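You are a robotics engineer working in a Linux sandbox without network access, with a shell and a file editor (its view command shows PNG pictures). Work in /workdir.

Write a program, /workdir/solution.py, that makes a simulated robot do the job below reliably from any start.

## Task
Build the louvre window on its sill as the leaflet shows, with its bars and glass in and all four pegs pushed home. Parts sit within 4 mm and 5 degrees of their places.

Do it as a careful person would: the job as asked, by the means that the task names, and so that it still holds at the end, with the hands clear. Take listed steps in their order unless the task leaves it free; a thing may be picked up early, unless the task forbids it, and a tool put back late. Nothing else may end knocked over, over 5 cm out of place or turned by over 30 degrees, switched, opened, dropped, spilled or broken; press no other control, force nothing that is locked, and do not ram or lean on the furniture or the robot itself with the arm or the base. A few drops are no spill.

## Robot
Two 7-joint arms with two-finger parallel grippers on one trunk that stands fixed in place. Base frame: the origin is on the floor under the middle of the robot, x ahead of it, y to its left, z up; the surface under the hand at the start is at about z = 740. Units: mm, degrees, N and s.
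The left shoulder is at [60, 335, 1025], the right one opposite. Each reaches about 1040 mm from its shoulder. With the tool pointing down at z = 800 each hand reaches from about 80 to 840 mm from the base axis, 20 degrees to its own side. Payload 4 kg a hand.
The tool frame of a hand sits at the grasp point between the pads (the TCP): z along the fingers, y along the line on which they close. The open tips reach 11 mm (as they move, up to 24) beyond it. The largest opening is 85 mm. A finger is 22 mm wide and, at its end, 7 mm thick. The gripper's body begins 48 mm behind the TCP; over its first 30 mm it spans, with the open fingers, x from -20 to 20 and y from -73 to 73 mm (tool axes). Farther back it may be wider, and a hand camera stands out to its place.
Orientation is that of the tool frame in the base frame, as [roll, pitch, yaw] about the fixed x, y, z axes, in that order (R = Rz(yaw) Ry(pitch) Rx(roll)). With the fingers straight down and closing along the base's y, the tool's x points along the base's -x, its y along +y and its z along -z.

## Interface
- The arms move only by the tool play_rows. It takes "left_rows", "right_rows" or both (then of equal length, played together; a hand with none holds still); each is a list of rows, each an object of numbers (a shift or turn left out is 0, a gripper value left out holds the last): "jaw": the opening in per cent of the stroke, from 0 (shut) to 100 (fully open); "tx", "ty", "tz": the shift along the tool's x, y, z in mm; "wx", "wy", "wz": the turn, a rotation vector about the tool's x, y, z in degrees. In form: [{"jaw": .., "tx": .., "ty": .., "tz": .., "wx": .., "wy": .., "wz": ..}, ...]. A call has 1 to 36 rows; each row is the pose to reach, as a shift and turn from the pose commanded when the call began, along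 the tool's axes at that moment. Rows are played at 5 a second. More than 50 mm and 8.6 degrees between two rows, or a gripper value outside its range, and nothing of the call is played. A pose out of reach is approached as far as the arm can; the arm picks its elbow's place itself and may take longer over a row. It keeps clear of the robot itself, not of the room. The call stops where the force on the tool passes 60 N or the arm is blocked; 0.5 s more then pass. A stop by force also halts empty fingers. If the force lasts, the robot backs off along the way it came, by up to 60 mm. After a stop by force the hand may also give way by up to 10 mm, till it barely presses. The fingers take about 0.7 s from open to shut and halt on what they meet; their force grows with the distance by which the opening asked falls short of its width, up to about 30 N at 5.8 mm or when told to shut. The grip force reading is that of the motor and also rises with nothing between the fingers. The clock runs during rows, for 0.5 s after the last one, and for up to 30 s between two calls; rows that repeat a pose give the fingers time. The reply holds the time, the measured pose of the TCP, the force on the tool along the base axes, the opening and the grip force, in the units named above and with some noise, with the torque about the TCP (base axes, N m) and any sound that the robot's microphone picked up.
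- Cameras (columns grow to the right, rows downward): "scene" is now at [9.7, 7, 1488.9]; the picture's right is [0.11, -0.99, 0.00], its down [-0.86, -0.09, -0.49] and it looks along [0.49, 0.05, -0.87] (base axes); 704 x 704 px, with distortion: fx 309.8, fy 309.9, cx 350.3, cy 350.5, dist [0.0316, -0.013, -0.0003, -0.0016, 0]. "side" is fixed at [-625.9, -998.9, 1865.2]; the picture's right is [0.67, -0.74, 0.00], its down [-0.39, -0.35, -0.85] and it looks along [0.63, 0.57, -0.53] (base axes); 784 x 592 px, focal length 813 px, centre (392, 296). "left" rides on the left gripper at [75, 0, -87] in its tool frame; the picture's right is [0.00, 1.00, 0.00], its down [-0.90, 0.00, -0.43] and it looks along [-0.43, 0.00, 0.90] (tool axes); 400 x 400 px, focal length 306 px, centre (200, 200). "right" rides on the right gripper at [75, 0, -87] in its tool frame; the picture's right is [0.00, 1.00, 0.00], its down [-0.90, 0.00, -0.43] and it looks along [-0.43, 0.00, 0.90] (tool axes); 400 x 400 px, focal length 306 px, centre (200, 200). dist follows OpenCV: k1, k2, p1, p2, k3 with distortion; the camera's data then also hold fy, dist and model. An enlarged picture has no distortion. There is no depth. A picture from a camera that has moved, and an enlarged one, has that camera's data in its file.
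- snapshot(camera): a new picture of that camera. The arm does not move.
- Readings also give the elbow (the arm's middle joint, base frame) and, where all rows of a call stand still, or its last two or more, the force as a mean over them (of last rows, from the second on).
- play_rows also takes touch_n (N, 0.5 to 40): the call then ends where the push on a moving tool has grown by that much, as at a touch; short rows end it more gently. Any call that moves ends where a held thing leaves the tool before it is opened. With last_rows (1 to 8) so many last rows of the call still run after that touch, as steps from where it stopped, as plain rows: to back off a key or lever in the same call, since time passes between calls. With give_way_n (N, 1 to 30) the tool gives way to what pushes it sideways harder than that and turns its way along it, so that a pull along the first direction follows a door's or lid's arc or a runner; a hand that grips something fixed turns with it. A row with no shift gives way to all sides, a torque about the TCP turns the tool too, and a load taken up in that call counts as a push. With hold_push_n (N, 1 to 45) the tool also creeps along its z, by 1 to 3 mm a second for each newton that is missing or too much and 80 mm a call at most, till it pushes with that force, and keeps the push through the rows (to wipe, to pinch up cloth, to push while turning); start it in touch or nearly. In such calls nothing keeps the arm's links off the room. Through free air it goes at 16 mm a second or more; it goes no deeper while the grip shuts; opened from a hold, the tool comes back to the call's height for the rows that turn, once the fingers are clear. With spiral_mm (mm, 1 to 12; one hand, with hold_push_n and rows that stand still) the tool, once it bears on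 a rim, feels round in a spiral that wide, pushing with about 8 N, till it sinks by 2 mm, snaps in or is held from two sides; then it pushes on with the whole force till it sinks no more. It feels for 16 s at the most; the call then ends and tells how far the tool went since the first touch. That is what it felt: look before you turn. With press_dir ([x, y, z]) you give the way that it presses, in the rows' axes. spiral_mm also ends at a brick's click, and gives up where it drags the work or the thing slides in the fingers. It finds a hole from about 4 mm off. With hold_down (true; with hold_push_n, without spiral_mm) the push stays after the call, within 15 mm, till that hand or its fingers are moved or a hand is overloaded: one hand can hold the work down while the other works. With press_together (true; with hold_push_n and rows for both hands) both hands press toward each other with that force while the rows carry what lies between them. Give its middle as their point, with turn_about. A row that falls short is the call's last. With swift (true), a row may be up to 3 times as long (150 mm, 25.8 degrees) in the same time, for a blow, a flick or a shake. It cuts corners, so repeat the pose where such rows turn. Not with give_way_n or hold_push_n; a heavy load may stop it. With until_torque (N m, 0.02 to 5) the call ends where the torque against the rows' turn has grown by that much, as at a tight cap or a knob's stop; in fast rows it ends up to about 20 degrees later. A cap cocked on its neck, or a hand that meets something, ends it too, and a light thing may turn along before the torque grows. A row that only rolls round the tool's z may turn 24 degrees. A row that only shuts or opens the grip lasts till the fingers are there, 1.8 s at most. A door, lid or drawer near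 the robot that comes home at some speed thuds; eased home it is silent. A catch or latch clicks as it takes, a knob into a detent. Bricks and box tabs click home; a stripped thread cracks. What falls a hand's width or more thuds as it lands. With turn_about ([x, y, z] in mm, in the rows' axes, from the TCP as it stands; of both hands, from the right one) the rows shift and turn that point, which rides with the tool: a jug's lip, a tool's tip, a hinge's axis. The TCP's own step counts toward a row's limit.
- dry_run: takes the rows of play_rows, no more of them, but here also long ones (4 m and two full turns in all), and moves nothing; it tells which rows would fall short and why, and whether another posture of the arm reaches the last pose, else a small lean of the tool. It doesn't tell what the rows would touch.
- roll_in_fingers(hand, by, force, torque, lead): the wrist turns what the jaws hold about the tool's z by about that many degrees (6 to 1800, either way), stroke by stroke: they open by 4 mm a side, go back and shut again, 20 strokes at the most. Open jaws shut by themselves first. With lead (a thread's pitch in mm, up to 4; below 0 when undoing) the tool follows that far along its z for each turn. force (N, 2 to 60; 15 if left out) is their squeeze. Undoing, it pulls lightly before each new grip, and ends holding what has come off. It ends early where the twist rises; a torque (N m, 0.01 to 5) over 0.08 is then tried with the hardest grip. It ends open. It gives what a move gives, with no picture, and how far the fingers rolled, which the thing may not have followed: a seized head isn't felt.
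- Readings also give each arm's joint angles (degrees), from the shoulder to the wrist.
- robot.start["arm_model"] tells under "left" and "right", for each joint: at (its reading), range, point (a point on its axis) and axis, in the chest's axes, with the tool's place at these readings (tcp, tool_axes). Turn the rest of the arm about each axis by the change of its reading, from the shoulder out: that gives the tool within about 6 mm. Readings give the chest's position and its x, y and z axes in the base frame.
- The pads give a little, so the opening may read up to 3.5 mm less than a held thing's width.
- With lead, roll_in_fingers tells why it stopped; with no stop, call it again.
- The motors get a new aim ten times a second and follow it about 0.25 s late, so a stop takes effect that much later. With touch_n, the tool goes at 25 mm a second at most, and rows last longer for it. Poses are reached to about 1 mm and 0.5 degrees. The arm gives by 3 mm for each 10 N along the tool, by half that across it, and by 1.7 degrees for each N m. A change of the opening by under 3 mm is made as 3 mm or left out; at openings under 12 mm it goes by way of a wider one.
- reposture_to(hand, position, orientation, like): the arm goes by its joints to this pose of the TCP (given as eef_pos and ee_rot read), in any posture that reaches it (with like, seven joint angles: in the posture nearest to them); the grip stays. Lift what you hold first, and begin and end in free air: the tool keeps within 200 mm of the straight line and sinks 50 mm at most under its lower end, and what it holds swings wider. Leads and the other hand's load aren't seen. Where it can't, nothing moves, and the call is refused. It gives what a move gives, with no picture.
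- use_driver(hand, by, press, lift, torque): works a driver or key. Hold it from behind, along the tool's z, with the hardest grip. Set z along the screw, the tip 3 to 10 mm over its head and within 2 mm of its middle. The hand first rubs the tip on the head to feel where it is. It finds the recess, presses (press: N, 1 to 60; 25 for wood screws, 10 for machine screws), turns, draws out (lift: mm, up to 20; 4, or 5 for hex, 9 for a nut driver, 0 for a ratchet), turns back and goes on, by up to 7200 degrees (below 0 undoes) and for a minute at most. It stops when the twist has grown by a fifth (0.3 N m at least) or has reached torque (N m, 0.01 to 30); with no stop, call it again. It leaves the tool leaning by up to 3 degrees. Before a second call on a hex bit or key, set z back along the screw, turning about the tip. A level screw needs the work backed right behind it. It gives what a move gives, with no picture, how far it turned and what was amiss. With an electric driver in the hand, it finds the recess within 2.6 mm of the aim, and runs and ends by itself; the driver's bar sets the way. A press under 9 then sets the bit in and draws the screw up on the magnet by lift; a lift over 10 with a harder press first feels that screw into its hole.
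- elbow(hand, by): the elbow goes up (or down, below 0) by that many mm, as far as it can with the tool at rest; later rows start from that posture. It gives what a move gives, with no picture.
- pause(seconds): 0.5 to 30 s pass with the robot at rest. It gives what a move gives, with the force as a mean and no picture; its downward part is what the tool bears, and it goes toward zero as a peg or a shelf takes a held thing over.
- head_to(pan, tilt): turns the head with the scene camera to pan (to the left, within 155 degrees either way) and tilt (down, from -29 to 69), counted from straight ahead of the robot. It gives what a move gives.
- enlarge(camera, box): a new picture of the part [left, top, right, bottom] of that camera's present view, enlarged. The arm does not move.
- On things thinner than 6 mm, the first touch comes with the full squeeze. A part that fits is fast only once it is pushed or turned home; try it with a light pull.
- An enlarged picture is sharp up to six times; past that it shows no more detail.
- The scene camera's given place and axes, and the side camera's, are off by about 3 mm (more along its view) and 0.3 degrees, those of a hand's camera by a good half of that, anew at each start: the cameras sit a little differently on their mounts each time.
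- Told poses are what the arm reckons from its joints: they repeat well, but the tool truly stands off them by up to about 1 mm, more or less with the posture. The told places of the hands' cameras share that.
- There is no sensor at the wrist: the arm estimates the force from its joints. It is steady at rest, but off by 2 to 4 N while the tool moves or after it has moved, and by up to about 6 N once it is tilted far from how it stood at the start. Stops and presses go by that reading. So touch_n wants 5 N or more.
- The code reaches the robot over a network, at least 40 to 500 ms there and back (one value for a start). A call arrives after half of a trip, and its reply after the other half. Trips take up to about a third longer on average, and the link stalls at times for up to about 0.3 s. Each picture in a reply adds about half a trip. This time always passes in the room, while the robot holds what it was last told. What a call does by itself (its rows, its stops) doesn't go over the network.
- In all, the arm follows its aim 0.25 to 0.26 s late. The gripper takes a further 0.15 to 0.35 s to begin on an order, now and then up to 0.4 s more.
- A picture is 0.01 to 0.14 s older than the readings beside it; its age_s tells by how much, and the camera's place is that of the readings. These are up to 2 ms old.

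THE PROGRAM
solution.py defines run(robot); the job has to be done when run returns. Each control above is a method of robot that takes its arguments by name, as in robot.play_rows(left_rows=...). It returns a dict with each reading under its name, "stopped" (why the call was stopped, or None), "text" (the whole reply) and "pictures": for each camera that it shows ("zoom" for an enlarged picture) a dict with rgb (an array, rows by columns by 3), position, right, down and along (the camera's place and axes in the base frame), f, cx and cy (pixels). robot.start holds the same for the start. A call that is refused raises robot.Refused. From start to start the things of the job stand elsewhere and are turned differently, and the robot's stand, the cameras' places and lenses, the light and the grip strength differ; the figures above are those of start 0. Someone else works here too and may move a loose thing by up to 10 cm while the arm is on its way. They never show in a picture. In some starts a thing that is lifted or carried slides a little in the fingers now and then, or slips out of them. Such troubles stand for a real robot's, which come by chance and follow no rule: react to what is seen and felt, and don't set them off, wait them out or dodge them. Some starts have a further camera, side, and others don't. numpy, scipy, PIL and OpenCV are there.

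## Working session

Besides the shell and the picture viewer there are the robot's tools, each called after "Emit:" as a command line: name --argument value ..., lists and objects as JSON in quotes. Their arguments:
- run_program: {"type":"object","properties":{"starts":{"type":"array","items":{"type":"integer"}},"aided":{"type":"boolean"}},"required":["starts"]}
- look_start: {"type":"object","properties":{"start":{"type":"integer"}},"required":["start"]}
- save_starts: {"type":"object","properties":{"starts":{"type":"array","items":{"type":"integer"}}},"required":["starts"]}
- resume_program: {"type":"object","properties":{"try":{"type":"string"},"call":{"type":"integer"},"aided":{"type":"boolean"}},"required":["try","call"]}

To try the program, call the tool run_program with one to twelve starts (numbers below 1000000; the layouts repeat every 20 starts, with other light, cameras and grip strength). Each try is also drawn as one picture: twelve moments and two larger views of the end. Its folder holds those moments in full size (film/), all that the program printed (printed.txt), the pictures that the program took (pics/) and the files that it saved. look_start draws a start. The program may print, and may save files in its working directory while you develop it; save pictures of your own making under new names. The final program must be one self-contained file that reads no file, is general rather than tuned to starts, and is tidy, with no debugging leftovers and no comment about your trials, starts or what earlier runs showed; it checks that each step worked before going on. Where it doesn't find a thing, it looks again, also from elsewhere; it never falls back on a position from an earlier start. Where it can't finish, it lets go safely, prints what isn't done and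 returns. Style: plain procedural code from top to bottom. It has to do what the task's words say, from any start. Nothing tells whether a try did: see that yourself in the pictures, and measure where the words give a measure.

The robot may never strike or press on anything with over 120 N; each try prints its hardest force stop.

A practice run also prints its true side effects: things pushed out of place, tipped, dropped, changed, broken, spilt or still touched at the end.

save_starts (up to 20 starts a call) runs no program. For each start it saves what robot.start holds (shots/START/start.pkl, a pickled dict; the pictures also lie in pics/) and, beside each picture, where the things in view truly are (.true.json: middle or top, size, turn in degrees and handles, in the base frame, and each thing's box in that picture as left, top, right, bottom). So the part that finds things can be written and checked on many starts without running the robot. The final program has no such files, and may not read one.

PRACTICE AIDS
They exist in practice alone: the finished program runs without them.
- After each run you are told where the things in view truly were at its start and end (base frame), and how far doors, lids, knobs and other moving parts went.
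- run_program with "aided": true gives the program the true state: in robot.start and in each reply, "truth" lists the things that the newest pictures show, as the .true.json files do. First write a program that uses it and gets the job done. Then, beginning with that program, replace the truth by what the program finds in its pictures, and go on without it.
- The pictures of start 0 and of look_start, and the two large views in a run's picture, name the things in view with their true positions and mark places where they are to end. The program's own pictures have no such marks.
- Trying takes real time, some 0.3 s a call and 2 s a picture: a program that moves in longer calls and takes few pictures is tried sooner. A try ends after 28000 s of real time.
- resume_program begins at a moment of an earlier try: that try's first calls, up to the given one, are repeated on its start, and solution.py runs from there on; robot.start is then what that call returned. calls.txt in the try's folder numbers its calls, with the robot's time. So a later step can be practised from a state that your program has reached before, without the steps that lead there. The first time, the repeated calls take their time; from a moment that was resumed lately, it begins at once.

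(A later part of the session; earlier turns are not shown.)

```bash
cd /workdir && cat build.sh && wc -l dev/[1-9]0_*.py && cat dev/10_head.py dev/20_vision.py
```

```text
#!/bin/bash
# build.sh [pickle-to-resume-from] [extra file] -> dev solution ; build.sh final -> tidy solution
cd /workdir
if [ "$1" = final ]; then cat dev/[1-9]0_*.py | grep -v '#D$' | sed 's/#F //' > solution.py
else (cat dev/[1-9]0_*.py dev/dbg.py; echo "RESUME='$1'"; [ -n "$2" ] && cat $2) > solution.py; fi
python -m py_compile solution.py && wc -l solution.py && python -m pyflakes solution.py 2>/dev/null
  240 dev/10_head.py
  316 dev/20_vision.py
  224 dev/30_motion.py
  144 dev/40_find.py
  152 dev/50_handle.py
  217 dev/60_steps.py
  290 dev/70_recover.py
   59 dev/80_job.py
   18 dev/90_run.py
 1660 total
"""Builds the louvre window: bars, jambs, sill pegs, glass blades, head rail, head pegs.

Every part has an outline model that is fitted to the edges in the pictures: where it
lies, again in the fingers just before it goes in, and once more where it ends.
Poses are 4 x 4 matrices in the base frame, in mm. The sill's frame has its origin in the
middle of its top, x away from the robot, y along the sill and z up.
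"""
import itertools

import cv2
import numpy as np
from scipy.spatial.transform import Rotation

TABLE = 740.0
CLEAR = 1090.0                      # an empty hand at this height passes over everything
UP = np.array([0.0, 0.0, 1.0])
HANDS = ("left", "right")
SIDE = {"left": 1, "right": -1}
SHOULDER = {"left": np.array([60.0, 335.0, 1025.0]), "right": np.array([60.0, -335.0, 1025.0])}
PARKED = [-50.0, 21.0, -61.0, 66.0, 19.0, 103.0, 144.0]     # the joints of an arm with its elbow out
WRIST = 309.5                       # from the grasp point back to the wrist

FRAME_X = -33.0                     # the plane of the jambs and the head rail, on the sill
JAMB_Y = 139.0
BAR_X, BAR_PITCH = -13.0, 44.0
BAR_LENGTH, BAR_DEPTH = 254.0, 30.0
JAMB_HEIGHT, TENON = 210.0, 29.0
CLIP_LEAN, CLIP_PITCH, CLIP_DEPTH = 30.0, 66.0, 63.5
PEG_HEAD, PEG_SHAFT, PEG_ROOM = 16.0, 50.0, 105.0
ROLLS = (0, -10, 10, -19, 19, -27, 27)  # how far the hand may be rolled about a peg

# Slack: how far a thing may be off, along and about its own axes (mm, degrees).
ON_TABLE = (10, 10, 0, 0, 0, 5)
IN_FINGERS = (4, 1, 5, 0.7, 3, 0.7)
LENS = (1, 1, 1, 0.1, 0.1, 0.1)
IN_SEAT = {"bar": (0, 0, 0, 1.8, 1.8, 0), "jamb": (1, 1, 12, 1, 1, 1), "peg": (4, 1.5, 1, 0, 0, 0),
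           "glass blade": (4, 3, 0, 0, 2, 1), "head rail": (5, 4, 16, 2, 1, 1)}

GAMMA = 1.8
# Colours, as log(red / green) and log(blue / green) beyond those of the table.
TINT = {"wood": (0.95, -0.3), "beech": (0.48, -0.13), "glass": (0.1, 0.19), "pane": (0.0, 0.15), "iron": (0.28, 0.12)}

job = {}                            # the robot, its last readings, its cameras and the parts


class Trouble(Exception):
    """A step that did not work, and may be tried again."""


class Lost(Exception):
    """A part that cannot be got back."""


# ---------------------------------------------------------------- geometry

def shift(x=0.0, y=0.0, z=0.0):
    pose = np.eye(4)
    pose[:3, 3] = x, y, z
    return pose


def turn(axis, degrees):
    pose = np.eye(4)
    pose[:3, :3] = Rotation.from_euler(axis, degrees, degrees=True).as_matrix()
    return pose


def from_twist(twist):
    """The pose for a shift (mm) and a rotation vector (degrees)."""
    pose = shift(*twist[:3])
    pose[:3, :3] = Rotation.from_rotvec(twist[3:], degrees=True).as_matrix()
    return pose


def between(start, end):
    """The shift and rotation vector that lead from start to end, in the axes of start."""
    step = inverse(start) @ end
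    return np.r_[step[:3, 3], Rotation.from_matrix(step[:3, :3]).as_rotvec(degrees=True)]


def inverse(pose):
    return np.linalg.inv(pose)


def apply(pose, points):
    return np.asarray(points, float) @ pose[:3, :3].T + pose[:3, 3]


def norm(vector):
    return np.linalg.norm(vector, axis=-1)


def yaw_of(pose):
    return np.degrees(np.arctan2(pose[1, 0], pose[0, 0]))


def level(pose):
    """The pose with its place and heading, stood upright."""
    return shift(*pose[:3, 3]) @ turn("z", yaw_of(pose))


def pointing(lean=0.0, spin=0.0):
    """A tool that points down, spun about its axis, its fingers leaning ahead."""
    return turn("y", -lean) @ turn("z", spin) @ turn("y", 180)


# ---------------------------------------------------------------- models of the parts
# A model has solid boxes that hide what lies behind them, sharp edges (points with
# their directions), round pieces whose outline depends on the view, and spots of colour.

def box(low, high, pose=np.eye(4)):
    low, high = np.array(low, float), np.array(high, float)
    return pose @ shift(*(low + high) / 2), np.abs(high - low) / 2


def line(a, b, step=3.0):
    a, b = np.array(a, float), np.array(b, float)
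    count = max(1, int(norm(b - a) / step))
    points = a + np.outer((np.arange(count) + 0.5) / count, b - a)
    return np.hstack([points, np.tile((b - a) / norm(b - a), (count, 1))])


def box_edges(solid, step=3.0):
    pose, half = solid
    edges = []
    for axis in range(3):
        for a, b in ((1, 1), (1, -1), (-1, 1), (-1, -1)):
            ends = np.roll([[-1, a, b], [1, a, b]], axis, axis=1) * half
            edges.append(line(*apply(pose, ends), step))
    return np.vstack(edges)


def rectangle(pose, half_x, half_y, step=2.0):
    corners = apply(pose, [(-half_x, -half_y, 0), (half_x, -half_y, 0), (half_x, half_y, 0), (-half_x, half_y, 0)])
    return np.vstack([line(corners[i - 1], corners[i], step) for i in range(4)])


def ring(pose, radius, count=20):
    angle = np.arange(count) * 2 * np.pi / count
    cos, sin, zero = np.cos(angle), np.sin(angle), np.zeros(count)
    return np.hstack([apply(pose, radius * np.c_[cos, sin, zero]), np.c_[-sin, cos, zero] @ pose[:3, :3].T])


def turned_piece(pose, profile):
    """Points on a round piece; profile lists (z, radius)."""
    return np.vstack([ring(pose @ shift(z=z), radius, 32)[:, :3] for z, radius in profile])


def model(solids, edges=(), rounds=(), spots=(), tint=None):
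    return {"solids": solids, "edges": np.vstack([np.zeros((0, 6)), *edges]), "rounds": rounds,
            "spots": np.vstack([np.zeros((0, 6)), *spots])[:, :3], "tint": tint}


def beam_model(depth, length, height, middle, mortise, bar_radius, peg_z):
    """The sill or the head rail; the origin is in the middle of its top."""
    solid = box((-depth / 2, -length / 2, -height), (depth / 2, length / 2, 0))
    edges = [box_edges(solid, 5.0)]
    for y in (-JAMB_Y, JAMB_Y):
        edges.append(rectangle(shift(middle, y), mortise[0] / 2, mortise[1] / 2))
        edges.append(ring(shift(-depth / 2, y, peg_z) @ turn("y", 90), 4.5, 32))
    for k in range(-2, 3):
        edges.append(ring(shift(middle + BAR_X - FRAME_X, k * BAR_PITCH), bar_radius, 14))
    spots = [rectangle(np.eye(4), depth / 2 - 5, length / 2 - 8, 25.0)]
    return model([solid], edges, spots=spots, tint="wood")


def clip_frame(index):
    """A clip's floor in the jamb's frame: z runs out of its mouth, x across it."""
    return shift(6.8, 0, 7.2 + CLIP_PITCH * index) @ turn("y", -CLIP_LEAN)


def jamb_model(side):
    """The left (side 1) or right (-1) jamb; the origin is in the middle of its lower shoulder."""
    top = JAMB_HEIGHT + TENON
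    solids = [box((-29, -14, 0), (29, 14, JAMB_HEIGHT)),
              box((-9, -14, JAMB_HEIGHT), (9, 14, top - 4)), box((-9, -14, 4 - TENON), (9, 14, 0))]
    solids += [box((-6.4, -14 * side, -3), (6.4, -27.4 * side, CLIP_DEPTH), clip_frame(k)) for k in range(3)]
    edges = [box_edges(solid, step) for solid, step in zip(solids, (4, 2, 2, 5, 5, 5))]
    edges += [rectangle(shift(z=z), 6, 11) for z in (top, -TENON)]
    edges += [ring(shift(-9, 0, z) @ turn("y", 90), 5.0) for z in (JAMB_HEIGHT + 15, -15)]
    spots = [line((-24, 8 * side, 10), (-24, 8 * side, JAMB_HEIGHT - 10), 15), line((0, 0, JAMB_HEIGHT), (0, 0, top - 4))]
    return model(solids, edges, spots=spots, tint="wood")


def bar_model():
    """The origin is at the foot."""
    profile = [(0, 2), (5, 5), (BAR_LENGTH - 5, 5), (BAR_LENGTH, 2)]
    return model([box((-3.6, -3.6, 3), (3.6, 3.6, BAR_LENGTH - 3))], rounds=[turned_piece(np.eye(4), profile)])


def peg_model():
    """The origin is under the head; x runs along the shaft."""
    head = turned_piece(turn("y", 90), [(-PEG_HEAD, 6.2), (0.5 - PEG_HEAD, 7.2), (1.5 - PEG_HEAD, 7.7), (-1, 7.7), (0, 7)])
    shaft = turned_piece(turn("y", 90), [(0, 4.1), (PEG_SHAFT - 6, 4.1), (PEG_SHAFT, 2.5)])
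    solids = [box((-PEG_HEAD, -5.4, -5.4), (0, 5.4, 5.4)), box((0, -2.9, -2.9), (PEG_SHAFT - 4, 2.9, 2.9))]
    return model(solids, rounds=[head, shaft])


def blade_model():
    """The origin is in the middle of the lower edge; y runs along the blade."""
    solid = box((-2.5, -123, 0), (2.5, 123, 76))
    edges = [rectangle(shift(z=76), 2.5, 123, 4.0)]
    edges += [rectangle(shift(0, y, 38) @ turn("x", 90), 2.5, 38) for y in (-123, 123)]
    edges += [line((-2.5, y, 76), (2.5, y, 76), 0.6) for y in (-123, 123)]
    return model([solid], edges, spots=[line((0, -122, 76), (0, 122, 76), 6)], tint="glass")


def block_model(length, width, height):
    """A beech holder; the origin is in the middle of its top."""
    solid = box((-length / 2, -width / 2, -height), (length / 2, width / 2, 0))
    spots = [rectangle(np.eye(4), length / 2 - 6, width / 2 - 6, 15.0)]
    return model([solid], [box_edges(solid)], spots=spots, tint="beech")


# For each kind of part: the hand that fits it, that tool's pose in the part's frame, and the width gripped.
GRIPS = {"bar": ("right", shift(z=BAR_LENGTH - 12) @ pointing(22), 10),
         "jamb": ("left", shift(z=JAMB_HEIGHT + 7) @ pointing(18), 28),
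         "peg": ("right", shift(-19, 0, 12) @ pointing(14), 15),
         "glass blade": ("left", shift(z=64) @ pointing(0, 90), 5),
         "head rail": ("left", shift(z=-6) @ turn("x", -12) @ pointing(0, 90), 58)}


def new_part(name, shape, pose, holder=None):
    """A thing of the job. One that has a holder goes where that goes, and is given in its frame."""
    part = {"name": name, "model": shape, "holder": holder, "pose": holder["pose"] @ pose if holder else pose,
            "home": False, "astray": False}
    job["parts"].append(part)
    return part


def contents(holder):
    return [part for part in job["parts"] if part["holder"] is holder]


def relocate(thing, pose, apart=()):
    """Notes a thing's new pose, and with it those of what it holds, but for the parts listed."""
    for part in contents(thing):
        if not any(part is other for other in apart):
            part["pose"] = pose @ inverse(thing["pose"]) @ part["pose"]
    thing["pose"] = pose

# ---------------------------------------------------------------- pictures

def lens_pose(camera):
    """Where a camera is told to be now."""
    return job["scene"]["told"] if camera == "scene" else tool_pose(camera) @ job[camera]["on_tool"]


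def told_pose(picture):
    pose = shift(*picture["position"])
    pose[:3, :3] = Rotation.from_matrix(np.c_[picture["right"], picture["down"], picture["along"]]).as_matrix()
    return pose


def develop(rgb):
    """Linear light, in which edges lie true, and log brightness, in which shadows matter little."""
    rgb = rgb.astype(np.float32)
    shade = np.log(cv2.GaussianBlur(rgb, (0, 0), 1.0) + 12)
    slopes = [cv2.Sobel(shade, cv2.CV_32F, *way) / 8 for way in ((1, 0), (0, 1))]
    return {"light": cv2.GaussianBlur((rgb + 12) ** GAMMA, (0, 0), 0.8), "size": len(rgb), "slopes": slopes,
            "tints": shade[..., ::2] - shade[..., 1:2],
            "grain": max(0.002, float(np.median(norm(slopes[0][::3, ::3]))))}


def set_up_cameras():
    for camera in ("scene",) + HANDS:
        picture = job["last"]["pictures"][camera]
        job[camera] = {"told": told_pose(picture), "f": picture["f"], "size": picture["rgb"].shape[0],
                       "centre": np.array([picture["cx"], picture["cy"]]), "mount": np.eye(4)}
        if camera in HANDS:
            tool = tool_pose(camera)
            job[camera].update(pose=tool, model=model([]), trail=[], on_tool=inverse(tool) @ told_pose(picture))


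def hand_solids(tool, opening):
    """Rough boxes round a hand: six for its fingers, then its body and its camera."""
    half, tip = opening / 2, finger_reach(opening)
    fingers = [box((-wide, side * half, tip - back), (wide, side * (half + thick), tip - front), tool)
               for wide, thick, front, back in ((11.5, 8, 0, 22), (14, 16, 22, 42), (18, 36, 42, 104)) for side in (-1, 1)]
    return fingers + [box((-46, -46, -350), (46, 46, -80), tool), box((-21, -45 - half, -80), (21, 45 + half, -47), tool),
                      box((20, -20, -140), (100, 20, -80), tool), box((0, -48, -185), (85, 48, -140), tool)]


def arm_solids(hand, own_camera):
    """Rough boxes round an arm, to know what it hides."""
    tool = tool_pose(hand)
    solids = hand_solids(tool, job["last"][hand + "_width"])[:6 if own_camera else None]
    if not own_camera:
        elbow = np.array(job["last"][hand + "_elbow"])
        for end in (SHOULDER[hand], apply(tool, (0, 0, -310))):
            link = shift(*elbow)
            link[:3, :3] = Rotation.align_vectors([end - elbow], [(0, 0, 1)])[0].as_matrix()
            solids.append(box((-50, -50, -50), (50, 50, norm(end - elbow) + 50), link))
    return solids


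def look(camera, points=None, margin=15.0):
    """A picture, enlarged round the given points as far as that shows more."""
    lens = job[camera]
    size, low = lens["size"], np.zeros(2)
    if points is not None:
        seen = apply(inverse(lens_pose(camera) @ lens["mount"]), np.atleast_2d(points))
        depth = np.maximum(seen[:, 2:], 20.0)
        pixels, pad = lens["centre"] + lens["f"] * seen[:, :2] / depth, margin * lens["f"] / depth
        first, last = np.clip((pixels - pad).min(0), 0, size), np.clip((pixels + pad).max(0), 0, size)
        size = np.clip((last - first).max(), size / 6, size)
        low = np.clip((first + last - size) / 2, 0, lens["size"] - size)
    picture = job["robot"].enlarge(camera=camera, box=[float(v) for v in (*low, *(low + size))])["pictures"]["zoom"]
    view = {"camera": camera, "told": told_pose(picture), "f": picture["f"], **develop(picture["rgb"]),
            "centre": np.array([picture["cx"], picture["cy"]]),
            "arms": [solid for hand in HANDS for solid in arm_solids(hand, hand == camera)]}
    view["pose"] = view["told"] @ lens["mount"]
    if "table" not in lens:
        colours = view["tints"].reshape(-1, 2)
        lens["table"] = np.median(colours[colours[:, 0] < np.percentile(colours[:, 0], 8) + 0.1], axis=0)
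    return view


def project(view, points):
    seen = apply(inverse(view["pose"]), points)
    return view["centre"] + view["f"] * seen[..., :2] / np.maximum(seen[..., 2:], 1.0)


def sample(image, pixels):
    pixels = (pixels - 0.5).astype(np.float32)
    return cv2.remap(image, pixels[..., 0], pixels[..., 1], cv2.INTER_LINEAR, borderMode=cv2.BORDER_REPLICATE)


def hidden(points, eye, solids):
    """Which points lie in or behind one of the boxes."""
    covered = np.zeros(len(points), bool)
    for pose, half in solids:
        start = (points - pose[:3, 3]) @ pose[:3, :3]
        ray = (eye - pose[:3, 3]) @ pose[:3, :3] - start + 1e-9
        near, far = (-half + 0.05 - start) / ray, (half - 0.05 - start) / ray
        enter, leave = np.minimum(near, far).max(1), np.maximum(near, far).min(1)
        covered |= (enter < leave) & (leave > 0) & (enter < 1)
    return covered


def solids_of(part):
    return [(part["pose"] @ pose, half) for pose, half in part["model"]["solids"]]


def members(thing):
    """A hand or a rack that has no model of its own is known by what it holds."""
    return [thing] if thing["model"]["solids"] else contents(thing)


def corners(thing):
    signs = np.array(np.meshgrid(*[(-1, 1)] * 3)).reshape(3, -1).T
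    return np.vstack([apply(pose, signs * half) for part in members(thing) for pose, half in solids_of(part)])


def outline(view, thing, alone=False):
    """The edges that the view should show, in the thing's frame.

    For a thing taken alone, only itself and its contents count as hiding them.
    """
    others = [thing] + contents(thing) if alone else job["parts"]
    cover = [solid for part in others if part["model"]["tint"] != "glass" for solid in solids_of(part)]
    found = [np.zeros((0, 6))]
    for part in members(thing):
        edges = [part["model"]["edges"]]
        for cloud in part["model"]["rounds"]:
            pixels = project(view, apply(part["pose"], cloud)).astype(np.float32)
            hull = cloud[cv2.convexHull(pixels, returnPoints=False)[:, 0]]
            edges += [line(hull[i - 1], hull[i], 2.5) for i in range(len(hull))]
        edges = np.vstack(edges)
        if not alone:
            pixels = project(view, apply(part["pose"], edges[:, :3]))
            edges = edges[((pixels > 4) & (pixels < view["size"] - 4)).all(1)]
        solids = cover + solids_of(part) + ([] if alone else view["arms"])
        edges = edges[~hidden(apply(part["pose"], edges[:, :3]), view["pose"][:3, 3], solids)]
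        seat = inverse(thing["pose"]) @ part["pose"]
        found.append(np.c_[apply(seat, edges[:, :3]), edges[:, 3:] @ seat[:3, :3].T])
    return np.vstack(found)


def match_edges(view, part, reach):
    """Looks to both sides of the part's outline for the picture's edges, reach mm far.

    Gives the outline's points in the part's frame, the way in space that each is measured
    along, and how far that way the picture's edge lies (nan where there is none).
    """
    edges = outline(view, part)
    if len(edges) == 0:
        return np.zeros((0, 3)), np.zeros((0, 3)), np.zeros(0)
    points = apply(part["pose"], edges[:, :3])
    pixels = project(view, points)
    along = project(view, points + 0.1 * edges[:, 3:] @ part["pose"][:3, :3].T) - pixels
    along /= norm(along)[:, None] + 1e-9
    across = np.c_[-along[:, 1], along[:, 0]]
    seen = apply(inverse(view["pose"]), points)
    scale = view["f"] / seen[:, 2]
    width = max(reach * np.median(scale), 2.0)
    steps = np.arange(-np.ceil(width) - 1, np.ceil(width) + 1.1, 0.5)
    grid = pixels[:, None] + steps[None, :, None] * across[:, None]
    profile = sum(sample(view["light"], grid + k * along[:, None]) for k in (-2, 0, 2))
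    profile /= GAMMA * np.exp(np.log(profile).mean(1, keepdims=True))
    slope, steps = norm(profile[:, 2:] - profile[:, :-2]), steps[1:-1]
    before, peak, after = slope[:, :-2], slope[:, 1:-1], slope[:, 2:]
    merit = np.sqrt(peak) * ((peak >= before) & (peak > after) & (peak > 3 * view["grain"]))
    merit *= np.exp(-(steps[1:-1] / width) ** 2)
    best = np.arange(len(points)), merit.argmax(1)
    bend = np.minimum(before[best] - 2 * peak[best] + after[best], -1e-9)
    offset = steps[1:-1][best[1]] + 0.25 * (before[best] - after[best]) / bend
    way = np.c_[across, -(across * seen[:, :2]).sum(1) / seen[:, 2]] @ view["pose"][:3, :3].T
    return edges[:, :3], way, np.where(merit[best] > 0, offset / scale, np.nan)


def support(views, *parts):
    """The share of the parts' visible outline that has an edge in the pictures. Glare blurs that of glass."""
    tolerance = 1.5 if members(parts[0])[0]["model"]["tint"] == "glass" else 0.8
    offsets = np.concatenate([match_edges(view, part, 1.25 * tolerance)[2] for view in views for part in parts])
    return np.sum(np.abs(offsets) < tolerance) / max(len(offsets), 20)


def fit(views, free, reach=3.0, mounts=None, expected=None):
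    """Moves parts until their outlines lie on the pictures' edges.

    free lists (part, slack), the slack being how far it may be off its present (or expected)
    pose along and about its own axes. mounts gives a slack to cameras. Gives their fitted mounts.
    """
    mounts = mounts or {}
    seats = {view["camera"]: inverse(view["told"]) @ view["pose"] for view in views}
    nodes = [part for part, _ in free] + [{"pose": seats[camera]} for camera in mounts]
    slack = np.concatenate([np.array(s, float) for s in [s for _, s in free] + list(mounts.values())]) + 1e-4
    priors = (expected or [part["pose"] for part, _ in free]) + [job[camera]["mount"] for camera in mounts]
    column = {camera: 6 * (len(free) + i) for i, camera in enumerate(mounts)}
    for reach in np.geomspace(reach, 1.0, 6):
        rows, offsets = [], []
        for view in views:
            for i, (part, _) in enumerate(free):
                points, way, offset = match_edges(view, part, reach)
                found = np.isfinite(offset)
                points, way = points[found], way[found]
                row = np.zeros((len(points), len(slack)))
                local = way @ part["pose"][:3, :3]
                row[:, 6 * i:6 * i + 6] = np.c_[local, np.radians(np.cross(points, local))]
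                if view["camera"] in mounts:
                    seen, local = apply(inverse(view["pose"]) @ part["pose"], points), way @ view["pose"][:3, :3]
                    first = column[view["camera"]]
                    row[:, first:first + 6] = -np.c_[local, np.radians(np.cross(seen, local))]
                rows.append(row)
                offsets.append(offset[found])
        rows, offsets = np.vstack(rows), np.concatenate(offsets)
        drift = np.concatenate([between(prior, node["pose"]) for prior, node in zip(priors, nodes)])
        step = np.zeros(len(slack))
        for spread in reach * np.array([1, 0.5, 0.3, 0.25, 0.25]):
            weighted = rows.T / (1 + ((offsets - rows @ step) / spread) ** 2) ** 2
            step = np.linalg.solve(weighted @ rows + np.diag(slack ** -2), weighted @ offsets - drift / slack ** 2)
        for node, twist in zip(nodes, step.reshape(-1, 6)):
            relocate(node, node["pose"] @ from_twist(twist), apart=nodes)
        for view in views:
            if view["camera"] in mounts:
                view["pose"] = view["told"] @ nodes[column[view["camera"]] // 6]["pose"]
    return {camera: nodes[first // 6]["pose"] for camera, first in column.items()}


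def edge_distances(view):
    """For eight directions, each pixel's distance from the nearest edge of that direction."""
    if "distances" not in view:
        dx, dy = view["slopes"]
        strongest = np.argmax(dx ** 2 + dy ** 2, axis=2)[..., None]
        dx, dy = (np.take_along_axis(slope, strongest, 2)[..., 0] for slope in (dx, dy))
        counts = [np.clip(slope * 20 / view["grain"], -30000, 30000).astype(np.int16) for slope in (dx, dy)]
        edges = cv2.Canny(*counts, 50, 100, L2gradient=True) > 0
        direction = np.arctan2(dy, dx) * 8 / np.pi
        maps = [~(edges & (np.abs((direction - k) % 8 - 4) < 0.9)) for k in range(8)]
        view["distances"] = np.stack([cv2.distanceTransform(m.astype(np.uint8), cv2.DIST_L2, 3) for m in maps])
    return view["distances"]


def rate_poses(view, pose, edges, spots, twists, grain, weights=None):
    """How well the edges and the spots of colour would match the view at each twist from the pose."""
    seen_from = inverse(view["pose"]) @ pose
    turns = (seen_from[:3, :3] @ Rotation.from_rotvec(twists[:, 3:], degrees=True).as_matrix()).astype(np.float32)
    origins = apply(seen_from, twists[:, :3]).astype(np.float32)[:, :, None]

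    def place(points):
        seen = turns @ points.T.astype(np.float32) + origins
        scale = np.float32(view["f"]) / np.maximum(seen[:, 2], 1)
        u, v = seen[:, 0] * scale + np.float32(view["centre"][0]), seen[:, 1] * scale + np.float32(view["centre"][1])
        inside = (u > 0) & (v > 0) & (u < view["size"]) & (v < view["size"])
        return u, v, (v.astype(int) * inside, u.astype(int) * inside), inside, scale

    u, v, pixel, inside, scale = place(edges[:, :3])
    u2, v2 = place(edges[:, :3] + edges[:, 3:])[:2]
    direction = np.rint(np.arctan2(v2 - v, u2 - u) * (8 / np.pi)).astype(int) % 8
    distance = edge_distances(view)[(direction, *pixel)] / (grain * scale + 1)
    rating = np.average(np.maximum(1 - distance, 0) * inside, 1, weights)
    for tint, points in spots.items():
        _, _, pixel, inside, _ = place(points)
        rating *= 0.2 + 0.8 * (likeness(view, tint)[pixel] * inside).mean(1)
    return rating


def likeness(view, tint):
    """How much each pixel has that colour, from 0 to 1."""
    if tint not in view:
        off = view["tints"] - job[view["camera"]]["table"] - TINT[tint]
        view[tint] = np.exp(-(norm(off) / (0.1 + 0.25 * norm(TINT[tint]))) ** 4)
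        if tint == "iron":
            view[tint] *= view["light"][..., 1] < np.median(view["light"][..., 1])
    return view[tint]


def search(views, thing, span):
    """Moves the thing to its best match within span, along and about its own axes."""
    random, span = np.random.default_rng(0), np.array(span, float)
    wide = span[:3].max() > 30
    shown = [(view, outline(view, thing, alone=wide)) for view in views]
    shown = [(view, random.permutation(edges)[:160], len(edges)) for view, edges in shown if len(edges) > 5]
    if not shown:
        return
    spots = {}
    if wide and members(thing)[0]["model"]["tint"]:
        points = [apply(inverse(thing["pose"]) @ part["pose"], part["model"]["spots"]) for part in members(thing)]
        spots[members(thing)[0]["model"]["tint"]] = random.permutation(np.vstack(points))[:40]
    points = np.vstack([edges for _, edges, _ in shown])[:, :3]
    levers = np.r_[1, 1, 1, [np.radians(norm(np.delete(points, axis, 1)).max()) for axis in range(3)]]
    twists = random.uniform(-span, span, (40000 if wide else 3000, 6))
    twists[0] = 0
    for grain in (12, 6, 3, 1.5) if wide else (5, 2.5, 1.2):
        rating = sum(count * np.concatenate([rate_poses(view, thing["pose"], edges, spots, twists[i:i + 4000], grain)
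                                             for i in range(0, len(twists), 4000)]) for view, edges, count in shown)
        best = twists[np.argsort(-rating)[:100]]
        jitter = random.normal(0, grain / 3, (3000, 6)) / levers
        twists = np.clip(np.vstack([best, np.repeat(best, 30, axis=0) + jitter]), -span, span)
    relocate(thing, thing["pose"] @ from_twist(best[0]))


def measure(views, thing, span, slack):
    """Finds a thing's pose within span of where it is expected. Gives the share of its outline that is seen there."""
    expected = thing["pose"]
    search(views, thing, span)
    fit(views, [(thing, slack)], 2.0, expected=[expected])
    return support(views, thing)


def measure_about(views, part, pivot, span, slack):
    """Measures a part, with the span and the slack given along and about the axes of the pivot."""
    holder, part["holder"] = part["holder"], {"pose": pivot, "model": model([])}
    seen = measure(views, part["holder"], span, slack)
    part["holder"] = holder
    return seen


def align(view, anchor, span):
    """Roughly corrects a view's pose, so that it shows the anchor where that is known to be."""
    pose = anchor["pose"]
    if len(outline(view, anchor)) >= 15:
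        search([view], anchor, span)
        view["pose"] = pose @ inverse(anchor["pose"]) @ view["pose"]
        relocate(anchor, pose)
```

```bash
cd /workdir && cat dev/30_motion.py dev/40_find.py
```

```text
# ---------------------------------------------------------------- motion

def tool_pose(hand):
    pose = shift(*job["last"][hand + "_eef_pos"])
    pose[:3, :3] = Rotation.from_euler("xyz", job["last"][hand + "_ee_rot"], degrees=True).as_matrix()
    return pose


def finger_reach(opening):
    """How far the finger tips lie beyond the grasp point."""
    return 24 - 57 * (1 - np.sqrt(1 - (opening / 114 - 0.1) ** 2))


def call(control, **arguments):
    """Works a control of the robot, and makes sure that the hands still hold their parts."""
    reply = getattr(job["robot"], control)(**arguments)
    job["last"] = {**job["last"], **reply}
    for hand in HANDS:
        relocate(job[hand], tool_pose(hand))
        for part in contents(job[hand]):
            if reply[hand + "_width"] < job[hand]["width"] - 3:
                part.update(holder=None, astray=True)
                set_jaws(hand, job[hand]["width"] + 12)
                raise Trouble("the %s slipped out of the fingers" % part["name"])
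    return reply


def path(start, poses, stride):
    """Even steps along straight legs through the poses, with a rest at each corner."""
    steps = []
    for pose in poses:
        twist = between(start, pose)
        count = int(np.ceil(max(norm(twist[:3]) / stride, norm(twist[3:]) / 7.5)))
        steps += [start @ from_twist(twist * (i + 1) / count) for i in range(count)] + [pose]
        start = pose
    return steps


def as_row(start, end):
    return dict(zip(("tx", "ty", "tz", "wx", "wy", "wz"), map(float, between(start, end))))


def play(hand, start, steps, opening=None, **options):
    """Plays the steps as rows. Tells whether they ran to their end."""
    while steps:
        batch, steps = steps[:36], steps[36:]
        rows = [as_row(start, step) for step in batch]
        if opening is not None:
            rows = [{**row, "jaw": float(min(opening / 0.85, 100))} for row in rows]
        reply = call("play_rows", **{hand + "_rows": rows}, **options)
        if reply["stopped"]:
            call("pause", seconds=0.5)
        if reply["stopped"] or "out of reach" in reply["text"]:
            return False
        start = batch[-1]
    return True


def follow(hand, steps, opening=None):
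    """Plays the steps through free air, going on past one that lies a little out of reach. Tells whether it got there."""
    for _ in range(4):
        steps = path(tool_pose(hand), steps[:1], 45.0)[:-2] + steps
        done = play(hand, tool_pose(hand), steps, opening)
        misses = np.array([norm(between(step, tool_pose(hand))) for step in steps])
        job[hand]["trail"] += steps[:misses.argmin() + 1]
        if misses[-1] > 5: note("SHORT", hand, fmt(between(steps[-1], tool_pose(hand))), job["last"][hand + "_joint angles"], DBG["reply"]["text"].count("out of reach"))  #D
        if done or misses.min() > 45 or "out of reach" not in job["last"]["text"]:
            return done
        steps = steps[misses.argmin() + 2:] or steps[-1:]
    return False


def move(hand, *poses, stride=40.0, opening=None):
    """Moves the tool through free air, by way of the poses."""
    if max(strain(hand, pose) for pose in poses) > 12: note("STRAIN", hand, fmt([strain(hand, pose) for pose in poses]))  #D
    follow(hand, path(tool_pose(hand), poses, stride), opening)
    if norm(between(poses[-1], tool_pose(hand))) > 15:
        raise Trouble("the %s arm did not get where it was sent" % hand)


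def settle(hand, goal, point=(0, 0, 0)):
    """Moves the tool to the goal nearby, and a point that rides with it exactly so."""
    move(hand, goal, stride=10.0)
    for _ in range(2):
        miss = apply(goal, point) - apply(tool_pose(hand), point)
        if norm(miss) > 0.6:
            move(hand, shift(*miss) @ tool_pose(hand))


def feel(hand, goal, force, stride=2.0):
    """Moves the tool until it meets something. Tells whether it reached the goal first."""
    return play(hand, tool_pose(hand), path(tool_pose(hand), [goal], stride), touch_n=force)


def wiggle(hand, way, radius):
    """Moves the tool in small circles while it presses lightly along the way."""
    start = tool_pose(hand)
    way = way @ start[:3, :3]
    axes = Rotation.align_vectors([way], [UP])[0].as_matrix()
    circles = [(min(i, 24 - i, 3) / 3 * radius, i * np.pi / 6) for i in range(1, 25)]
    steps = [start @ shift(*axes @ (r * np.cos(angle), r * np.sin(angle), 0)) for r, angle in circles]
    play(hand, start, steps, hold_push_n=6, press_dir=way.tolist())


def press(way, distance, force):
    """Presses the right hand along the way until it stands firm about distance mm ahead, with that force at most.

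    The left hand bears the push. The arms give under it, so after each step they are driven back
    toward their lines, and in the end they are eased off together. What sticks is rocked from side to side.
    """
    def readings(name):
        return np.array([job["last"][hand + name] for hand in HANDS])

    def drive(steps, shares, rocking=0.0):
        aims[:] += steps
        shifts = np.multiply.outer(shares, steps)
        shifts[:, 1] += rocking
        rows = {hand + "_rows": [as_row(tools[i], shift(*step) @ tools[i]) for step in shifts[:, i]] for i, hand in enumerate(HANDS)}
        return not call("play_rows", **rows)["stopped"]

    tools, origins, unloaded = [tool_pose(hand) for hand in HANDS], readings("_eef_pos"), readings("_force")
    phase = np.arange(1, 13) * np.pi / 6
    figure = 5 * np.outer(np.sin(phase), np.cross(UP, way)) + 3 * np.outer(np.sin(2 * phase), UP)
    aims, before = np.zeros((2, 3)), 0.0
    for _ in range(50):
        gone, load = readings("_eef_pos") - origins, readings("_force") - unloaded
        depth = (gone[1] - gone[0]) @ way
        note("press", fmt(gone), fmt(aims - gone), fmt(load), job["last"]["left_ee_rot"], job["last"]["right_ee_rot"])  #D
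        if norm(load).max() > force * (1 if depth < distance else 0.75) or norm(aims - gone).max() > 36 or depth > distance + 8:
            break
        across = 0.15 * load - 0.5 * gone
        along = [-1.5 * gone[0] @ way, 2.2 + np.clip(depth - before, 0, 2)]
        stuck = depth - before < 0.7 and norm(load[1]) > 20
        before = depth
        if not drive(across + np.outer(along - across @ way, way), *((np.ones(12), figure) if stuck else ([0.7, 1],))):
            return
    drive(readings("_eef_pos") - origins - aims, np.r_[1:9, 8] / 8)
    note("eased", "%.1f of %.1f" % (depth, distance), fmt(readings("_eef_pos") - origins), fmt(readings("_force") - unloaded), job["last"]["right_joint angles"])  #D


def set_jaws(hand, opening):
    """Opens or shuts the fingers to that many mm, and gives their opening."""
    call("play_rows", **{hand + "_rows": [{"jaw": float(min(opening / 0.85, 100))}] * 2})
    return job["last"][hand + "_width"]


def raised(pose, by):
    return shift(z=by) @ pose


def backed(tool, by):
    """The tool's pose, drawn back upward in the plane between its fingers."""
    way = UP - tool[:3, 1] * tool[2, 1]
    return shift(*way * by / norm(way)) @ tool


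def strain(hand, pose):
    """How far the arm would be stretched or folded beyond its easy reach."""
    reach = norm(apply(pose, (0, 0, -WRIST)) - SHOULDER[hand])
    return max(255 - reach, reach - 680, 0)


def aloft(hand, pose, height):
    """The tool's pose, raised to that height. Unless it bears a large part, it is tipped as its reach requires."""
    pose = raised(pose, max(height - pose[2, 3], 0))
    if any(part["name"] != "peg" for part in contents(job[hand])):
        return pose
    tipped = [pose @ turn("y", angle) for angle in (0, 15, -15, 30, -30)]
    tipped += [shift(*pose[:3, 3]) @ turn("y", -angle) @ shift(*-pose[:3, 3]) @ pose for angle in (10, 20, 30)]
    tipped += [pose @ turn("y", angle) for angle in (45, -45)]
    return min(tipped, key=lambda tool: strain(hand, tool) + 999 * (tool[2, 2] > -0.45))


def wrist_turn(hand, tools, near=20.0):
    """About how far the last joint is turned at each pose of the tool, and the tool's spin that goes with that."""
    x, y, _ = (tools[..., :3, 3] - SHOULDER[hand]).T
    heading = np.degrees(np.arctan2(y, x))
    spin = np.degrees(np.arctan2(-tools[..., 1, 0] - tools[..., 0, 1], tools[..., 1, 1] - tools[..., 0, 0]))
    joint = (PARKED[6] - SIDE[hand] * (spin - heading) - near + 180) % 360 - 180 + near
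    return joint, heading + SIDE[hand] * (PARKED[6] - joint)


def turning(hand, start, end):
    """Poses from start to end, which turn the hand the way round that its last joint can go."""
    spins = wrist_turn(hand, start, job["last"][hand + "_joint angles"][6])[1], wrist_turn(hand, end)[1]
    ends = [np.r_[between(np.eye(4), pose @ inverse(pointing(0, spin))), spin] for pose, spin in zip((start, end), spins)]
    return [from_twist(step[:6]) @ pointing(0, step[6]) for step in np.linspace(*ends, 2 + int(np.ptp(spins) / 120))]


def travel(hand, goal, opening=None, height=CLEAR):
    """Goes up, over everything on the table, and down to the goal."""
    start = tool_pose(hand)
    way = turning(hand, aloft(hand, start, height), aloft(hand, goal, height))
    if norm(start[:2, 3] - goal[:2, 3]) < 15 and norm(between(start, goal)[3:]) < 10:
        way = []
    move(hand, *way, goal, opening=opening)


def descend(hand, goal):
    """Comes down the last of the way to the goal, feeling for what may be in between."""
    if not feel(hand, goal, 10, stride=5.0):
        raise Trouble("something is in the way of the %s hand" % hand)


def park():
    """Puts the empty hands out of the way, their elbows out of the head's view."""
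    for hand, side in SIDE.items():
        if contents(job[hand]):
            continue
        goal = shift(450, 410 * side, 1180) @ pointing(0, 30 * side)
        try:
            if norm(between(tool_pose(hand), goal)) > 10:
                travel(hand, goal)
        except Trouble:
            if tool_pose(hand)[2, 3] < CLEAR + 40:
                raise
        if np.abs(np.subtract(job["last"][hand + "_joint angles"], PARKED)).max() > 35:
            note("reposture", hand, job["last"][hand + "_joint angles"], job["last"][hand + "_elbow"])  #D
            try:
                call("reposture_to", hand=hand, position=goal[:3, 3].tolist(), orientation=[180.0, 0.0, side * -150.0], like=PARKED)
            except job["robot"].Refused as refusal:
                print("The %s arm keeps its posture: %s" % (hand, refusal))
            note("    ->", job["last"][hand + "_joint angles"], job["last"][hand + "_elbow"], pp(tool_pose(hand)))  #D

# ---------------------------------------------------------------- finding things

def spot(views, thing, span=(8, 8, 0, 0, 0, 3)):
    """Fits a thing that stands on the table to the views. Tells whether it is there; if not, it keeps its pose."""
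    before = thing["pose"]
    there = measure(views, thing, span, ON_TABLE) > 0.55
    note("spot", thing["name"], [v["id"] for v in views], pp(thing["pose"]), fmt(between(before, thing["pose"])), "%.2f" % support(views, thing))  #D
    if not there:
        draw(views, [thing])  #D
        relocate(thing, before)
    return there


def find(thing):
    """Searches the table round a thing with the head's camera and, failing that, with a free hand's."""
    span = (200, 170, 0, 0, 0, 45)
    park()
    region = [corners(thing) + (x, y, 0) for x in (-span[0], span[0]) for y in (-span[1], span[1])]
    if spot([look("scene", np.vstack(region))], thing, span):
        spot([look("scene", corners(thing), 30)], thing)
        return
    x, y = thing["pose"][:2, 3]
    hand, side = ("left", 1) if y > 0 else ("right", -1)
    for ahead in () if contents(job[hand]) else (0, -100, 100):
        travel(hand, shift(x + ahead - 100, y, 1170) @ pointing(0, 15 * side))
        if spot([look(hand)], thing, span):
            return
    raise Trouble("cannot find the " + thing["name"])


def survey():
    """Finds the sill, the rail and the holders of the other parts, each on its side of the table."""
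    sill = new_part("sill", beam_model(124, 370, 40, FRAME_X, (18.8, 28.8), 5.25, -15), shift(550, 30, TABLE + 40))
    rail = new_part("head rail", beam_model(58, 350, 32, 0, (19.6, 29.6), 6.4, -16), shift(450, 30, TABLE + 32))
    rack = new_part("bar rack", block_model(220, 80, 40), shift(520, -220, TABLE + 40))
    block = new_part("peg block", block_model(55, 128, 37), shift(520, -340, TABLE + 37))
    stand = new_part("jamb stand", block_model(220, 80, 40), shift(520, 300, TABLE + 40))
    crate = new_part("rack of glass", model([]), shift(550, 450, TABLE + 10))
    job.update(sill=sill, rail=rail, rack=rack, block=block, stand=stand)
    job["bars"] = [new_part("bar", bar_model(), shift(42 * k, 0, -32), rack) for k in range(-2, 3)]
    job["jambs"] = [new_part("jamb", jamb_model(side), shift(-60 * side), stand) for side in (1, -1)]
    job["blades"] = [new_part("glass blade", blade_model(), shift(0, y) @ turn("z", 90), crate) for y in (-36, 0, 36)]
    job["pegs"] = [new_part("peg", peg_model(), shift(-27.5, y, -14), block) for y in (-48, -16, 16, 48)]
    things = [sill, rail, rack, block, stand]
    for thing in things:
        find(thing)
    calibrate(things)
    find(crate)


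def calibrate(things):
    """Fits the cameras' mounts, so that all their views agree on the things on the table."""
    sill, rail = things[:2]
    for _ in range(3):
        close = []
        middle = (sill["pose"][:3, 3] + rail["pose"][:3, 3]) / 2
        for hand, side in (("right", -1), ("left", 1)):
            close.append(look(hand))
            for yaw, back, aside, lean in ((-15, 30, 80, 0), (15, 120, 0, 15), (75, 40, 30, 0)):
                move(hand, shift(middle[0] - back, middle[1] + side * aside, CLEAR) @ turn("z", side * yaw) @ pointing(lean))
                close.append(look(hand))
            park()
        far = [look("scene", np.vstack([corners(thing) for thing in group]), 30) for group in (things[:2], things[2:4], things[4:])]
        if fit_mounts(close, far, things):
            return
        for thing in things:
            find(thing)
    raise Trouble("the cameras do not agree on where the things are")


def fit_mounts(close, far, things):
    """Places the things by the hands' views, and the head's camera by the things. Tells whether the views then agree."""
    free = [(thing, ON_TABLE) for thing in things]
    slack = {hand: (2, 2, 2, 0.2, 0.2, 0.2) for hand in HANDS}
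    for thing in things:
        search(close, thing, (25, 25, 0, 0, 0, 2))
    fit(close, free, 6.0, slack)
    align(far[0], things[0], (25, 25, 0, 0, 0, 2))
    for view in far:
        view["pose"] = far[0]["pose"]
    for reach in (5.0, 2.0):
        mounts = fit(close + far, free, reach, {"scene": (3, 3, 6, 0.3, 0.3, 0.3), **slack})
    agreement = [support(views, thing) for views in (close[:4], close[4:], far) for thing in things[:2]]
    for camera, mount in mounts.items(): note("mount", camera, pp(mount))  #D
    for thing in things: note(thing["name"], pp(thing["pose"]), fmt([support([v], thing) for v in close + far], 2))  #D
    note("agreement", fmt(agreement, 2))  #D
    if min(agreement) > 0.7:
        for camera, mount in mounts.items():
            job[camera]["mount"] = mount
    return min(agreement) > 0.7


def window_corners():
    """The corners of the room that the window and its pegs take up."""
    return apply(job["sill"]["pose"], [(x, y, z) for x, z in ((62, 0), (-122, -40), (FRAME_X, 245)) for y in (-185, 185)])


def view_window():
    """A picture of the window with the arms out of the way; the sill and a head rail on it are fitted to it."""
    sill, rail = job["sill"], job["rail"]
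    for _ in range(2):
        park()
        views = [look("scene", window_corners(), 20)]
        if spot(views, sill):
            if rail["home"]:
                measure(views, rail, (4, 4, 2, 1, 1, 1), (2, 2, 0.3, 0.3, 0.3, 0.5))
            return views
        find(sill)
    raise Trouble("cannot see the sill")


def seat_of(part):
    """Where a part belongs, on the sill or the head rail as that stands now."""
    return part["beam"]["pose"] @ part["seat"]


def inspect(views, part):
    """Looks for a part in its seat, where it then counts as held by the sill. Tells whether it is home."""
    before, guesses, found = part["pose"], [(0, IN_SEAT[part["name"]])], []
    if part["name"] == "peg":
        guesses += [(out, (4, 2.5, 1, 0, 0, 10)) for out in range(42, 0, -7)]
    for out, play in guesses:
        part["pose"] = seat_of(part) @ shift(-out)
        found.append((measure_about(views, part, seat_of(part), play, np.array(play) / 2 + 0.3), part["pose"]))
        if found[-1][0] > 0.95:
            break
    seen, part["pose"] = max(found, key=lambda result: result[0])
    off = between(seat_of(part), part["pose"])
    note("inspect", part["name"], views[0]["id"], fmt(off), fmt([f[0] for f in found], 2)); draw(views, [job["sill"], part])  #D
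    if seen > (0.85 if part["name"] == "peg" else 0.6):
        part.update(holder=job["sill"], astray=False, home=max(abs(off[0]), abs(off[1]) - 1, off[2]) < 2.5)
    else:
        part.update(holder=None, astray=True, home=False, pose=before)
    return part["home"]


def find_rail():
    """Finds the head rail where it lies flat, on the table or on the stand of the jambs."""
    rail = job["rail"]
    height = rail["pose"][2, 3] - TABLE
    rail.update(pose=raised(level(rail["pose"]), (72 if height > 52 else 32) - height), astray=True)
    find(rail)
    rail["astray"] = False
```

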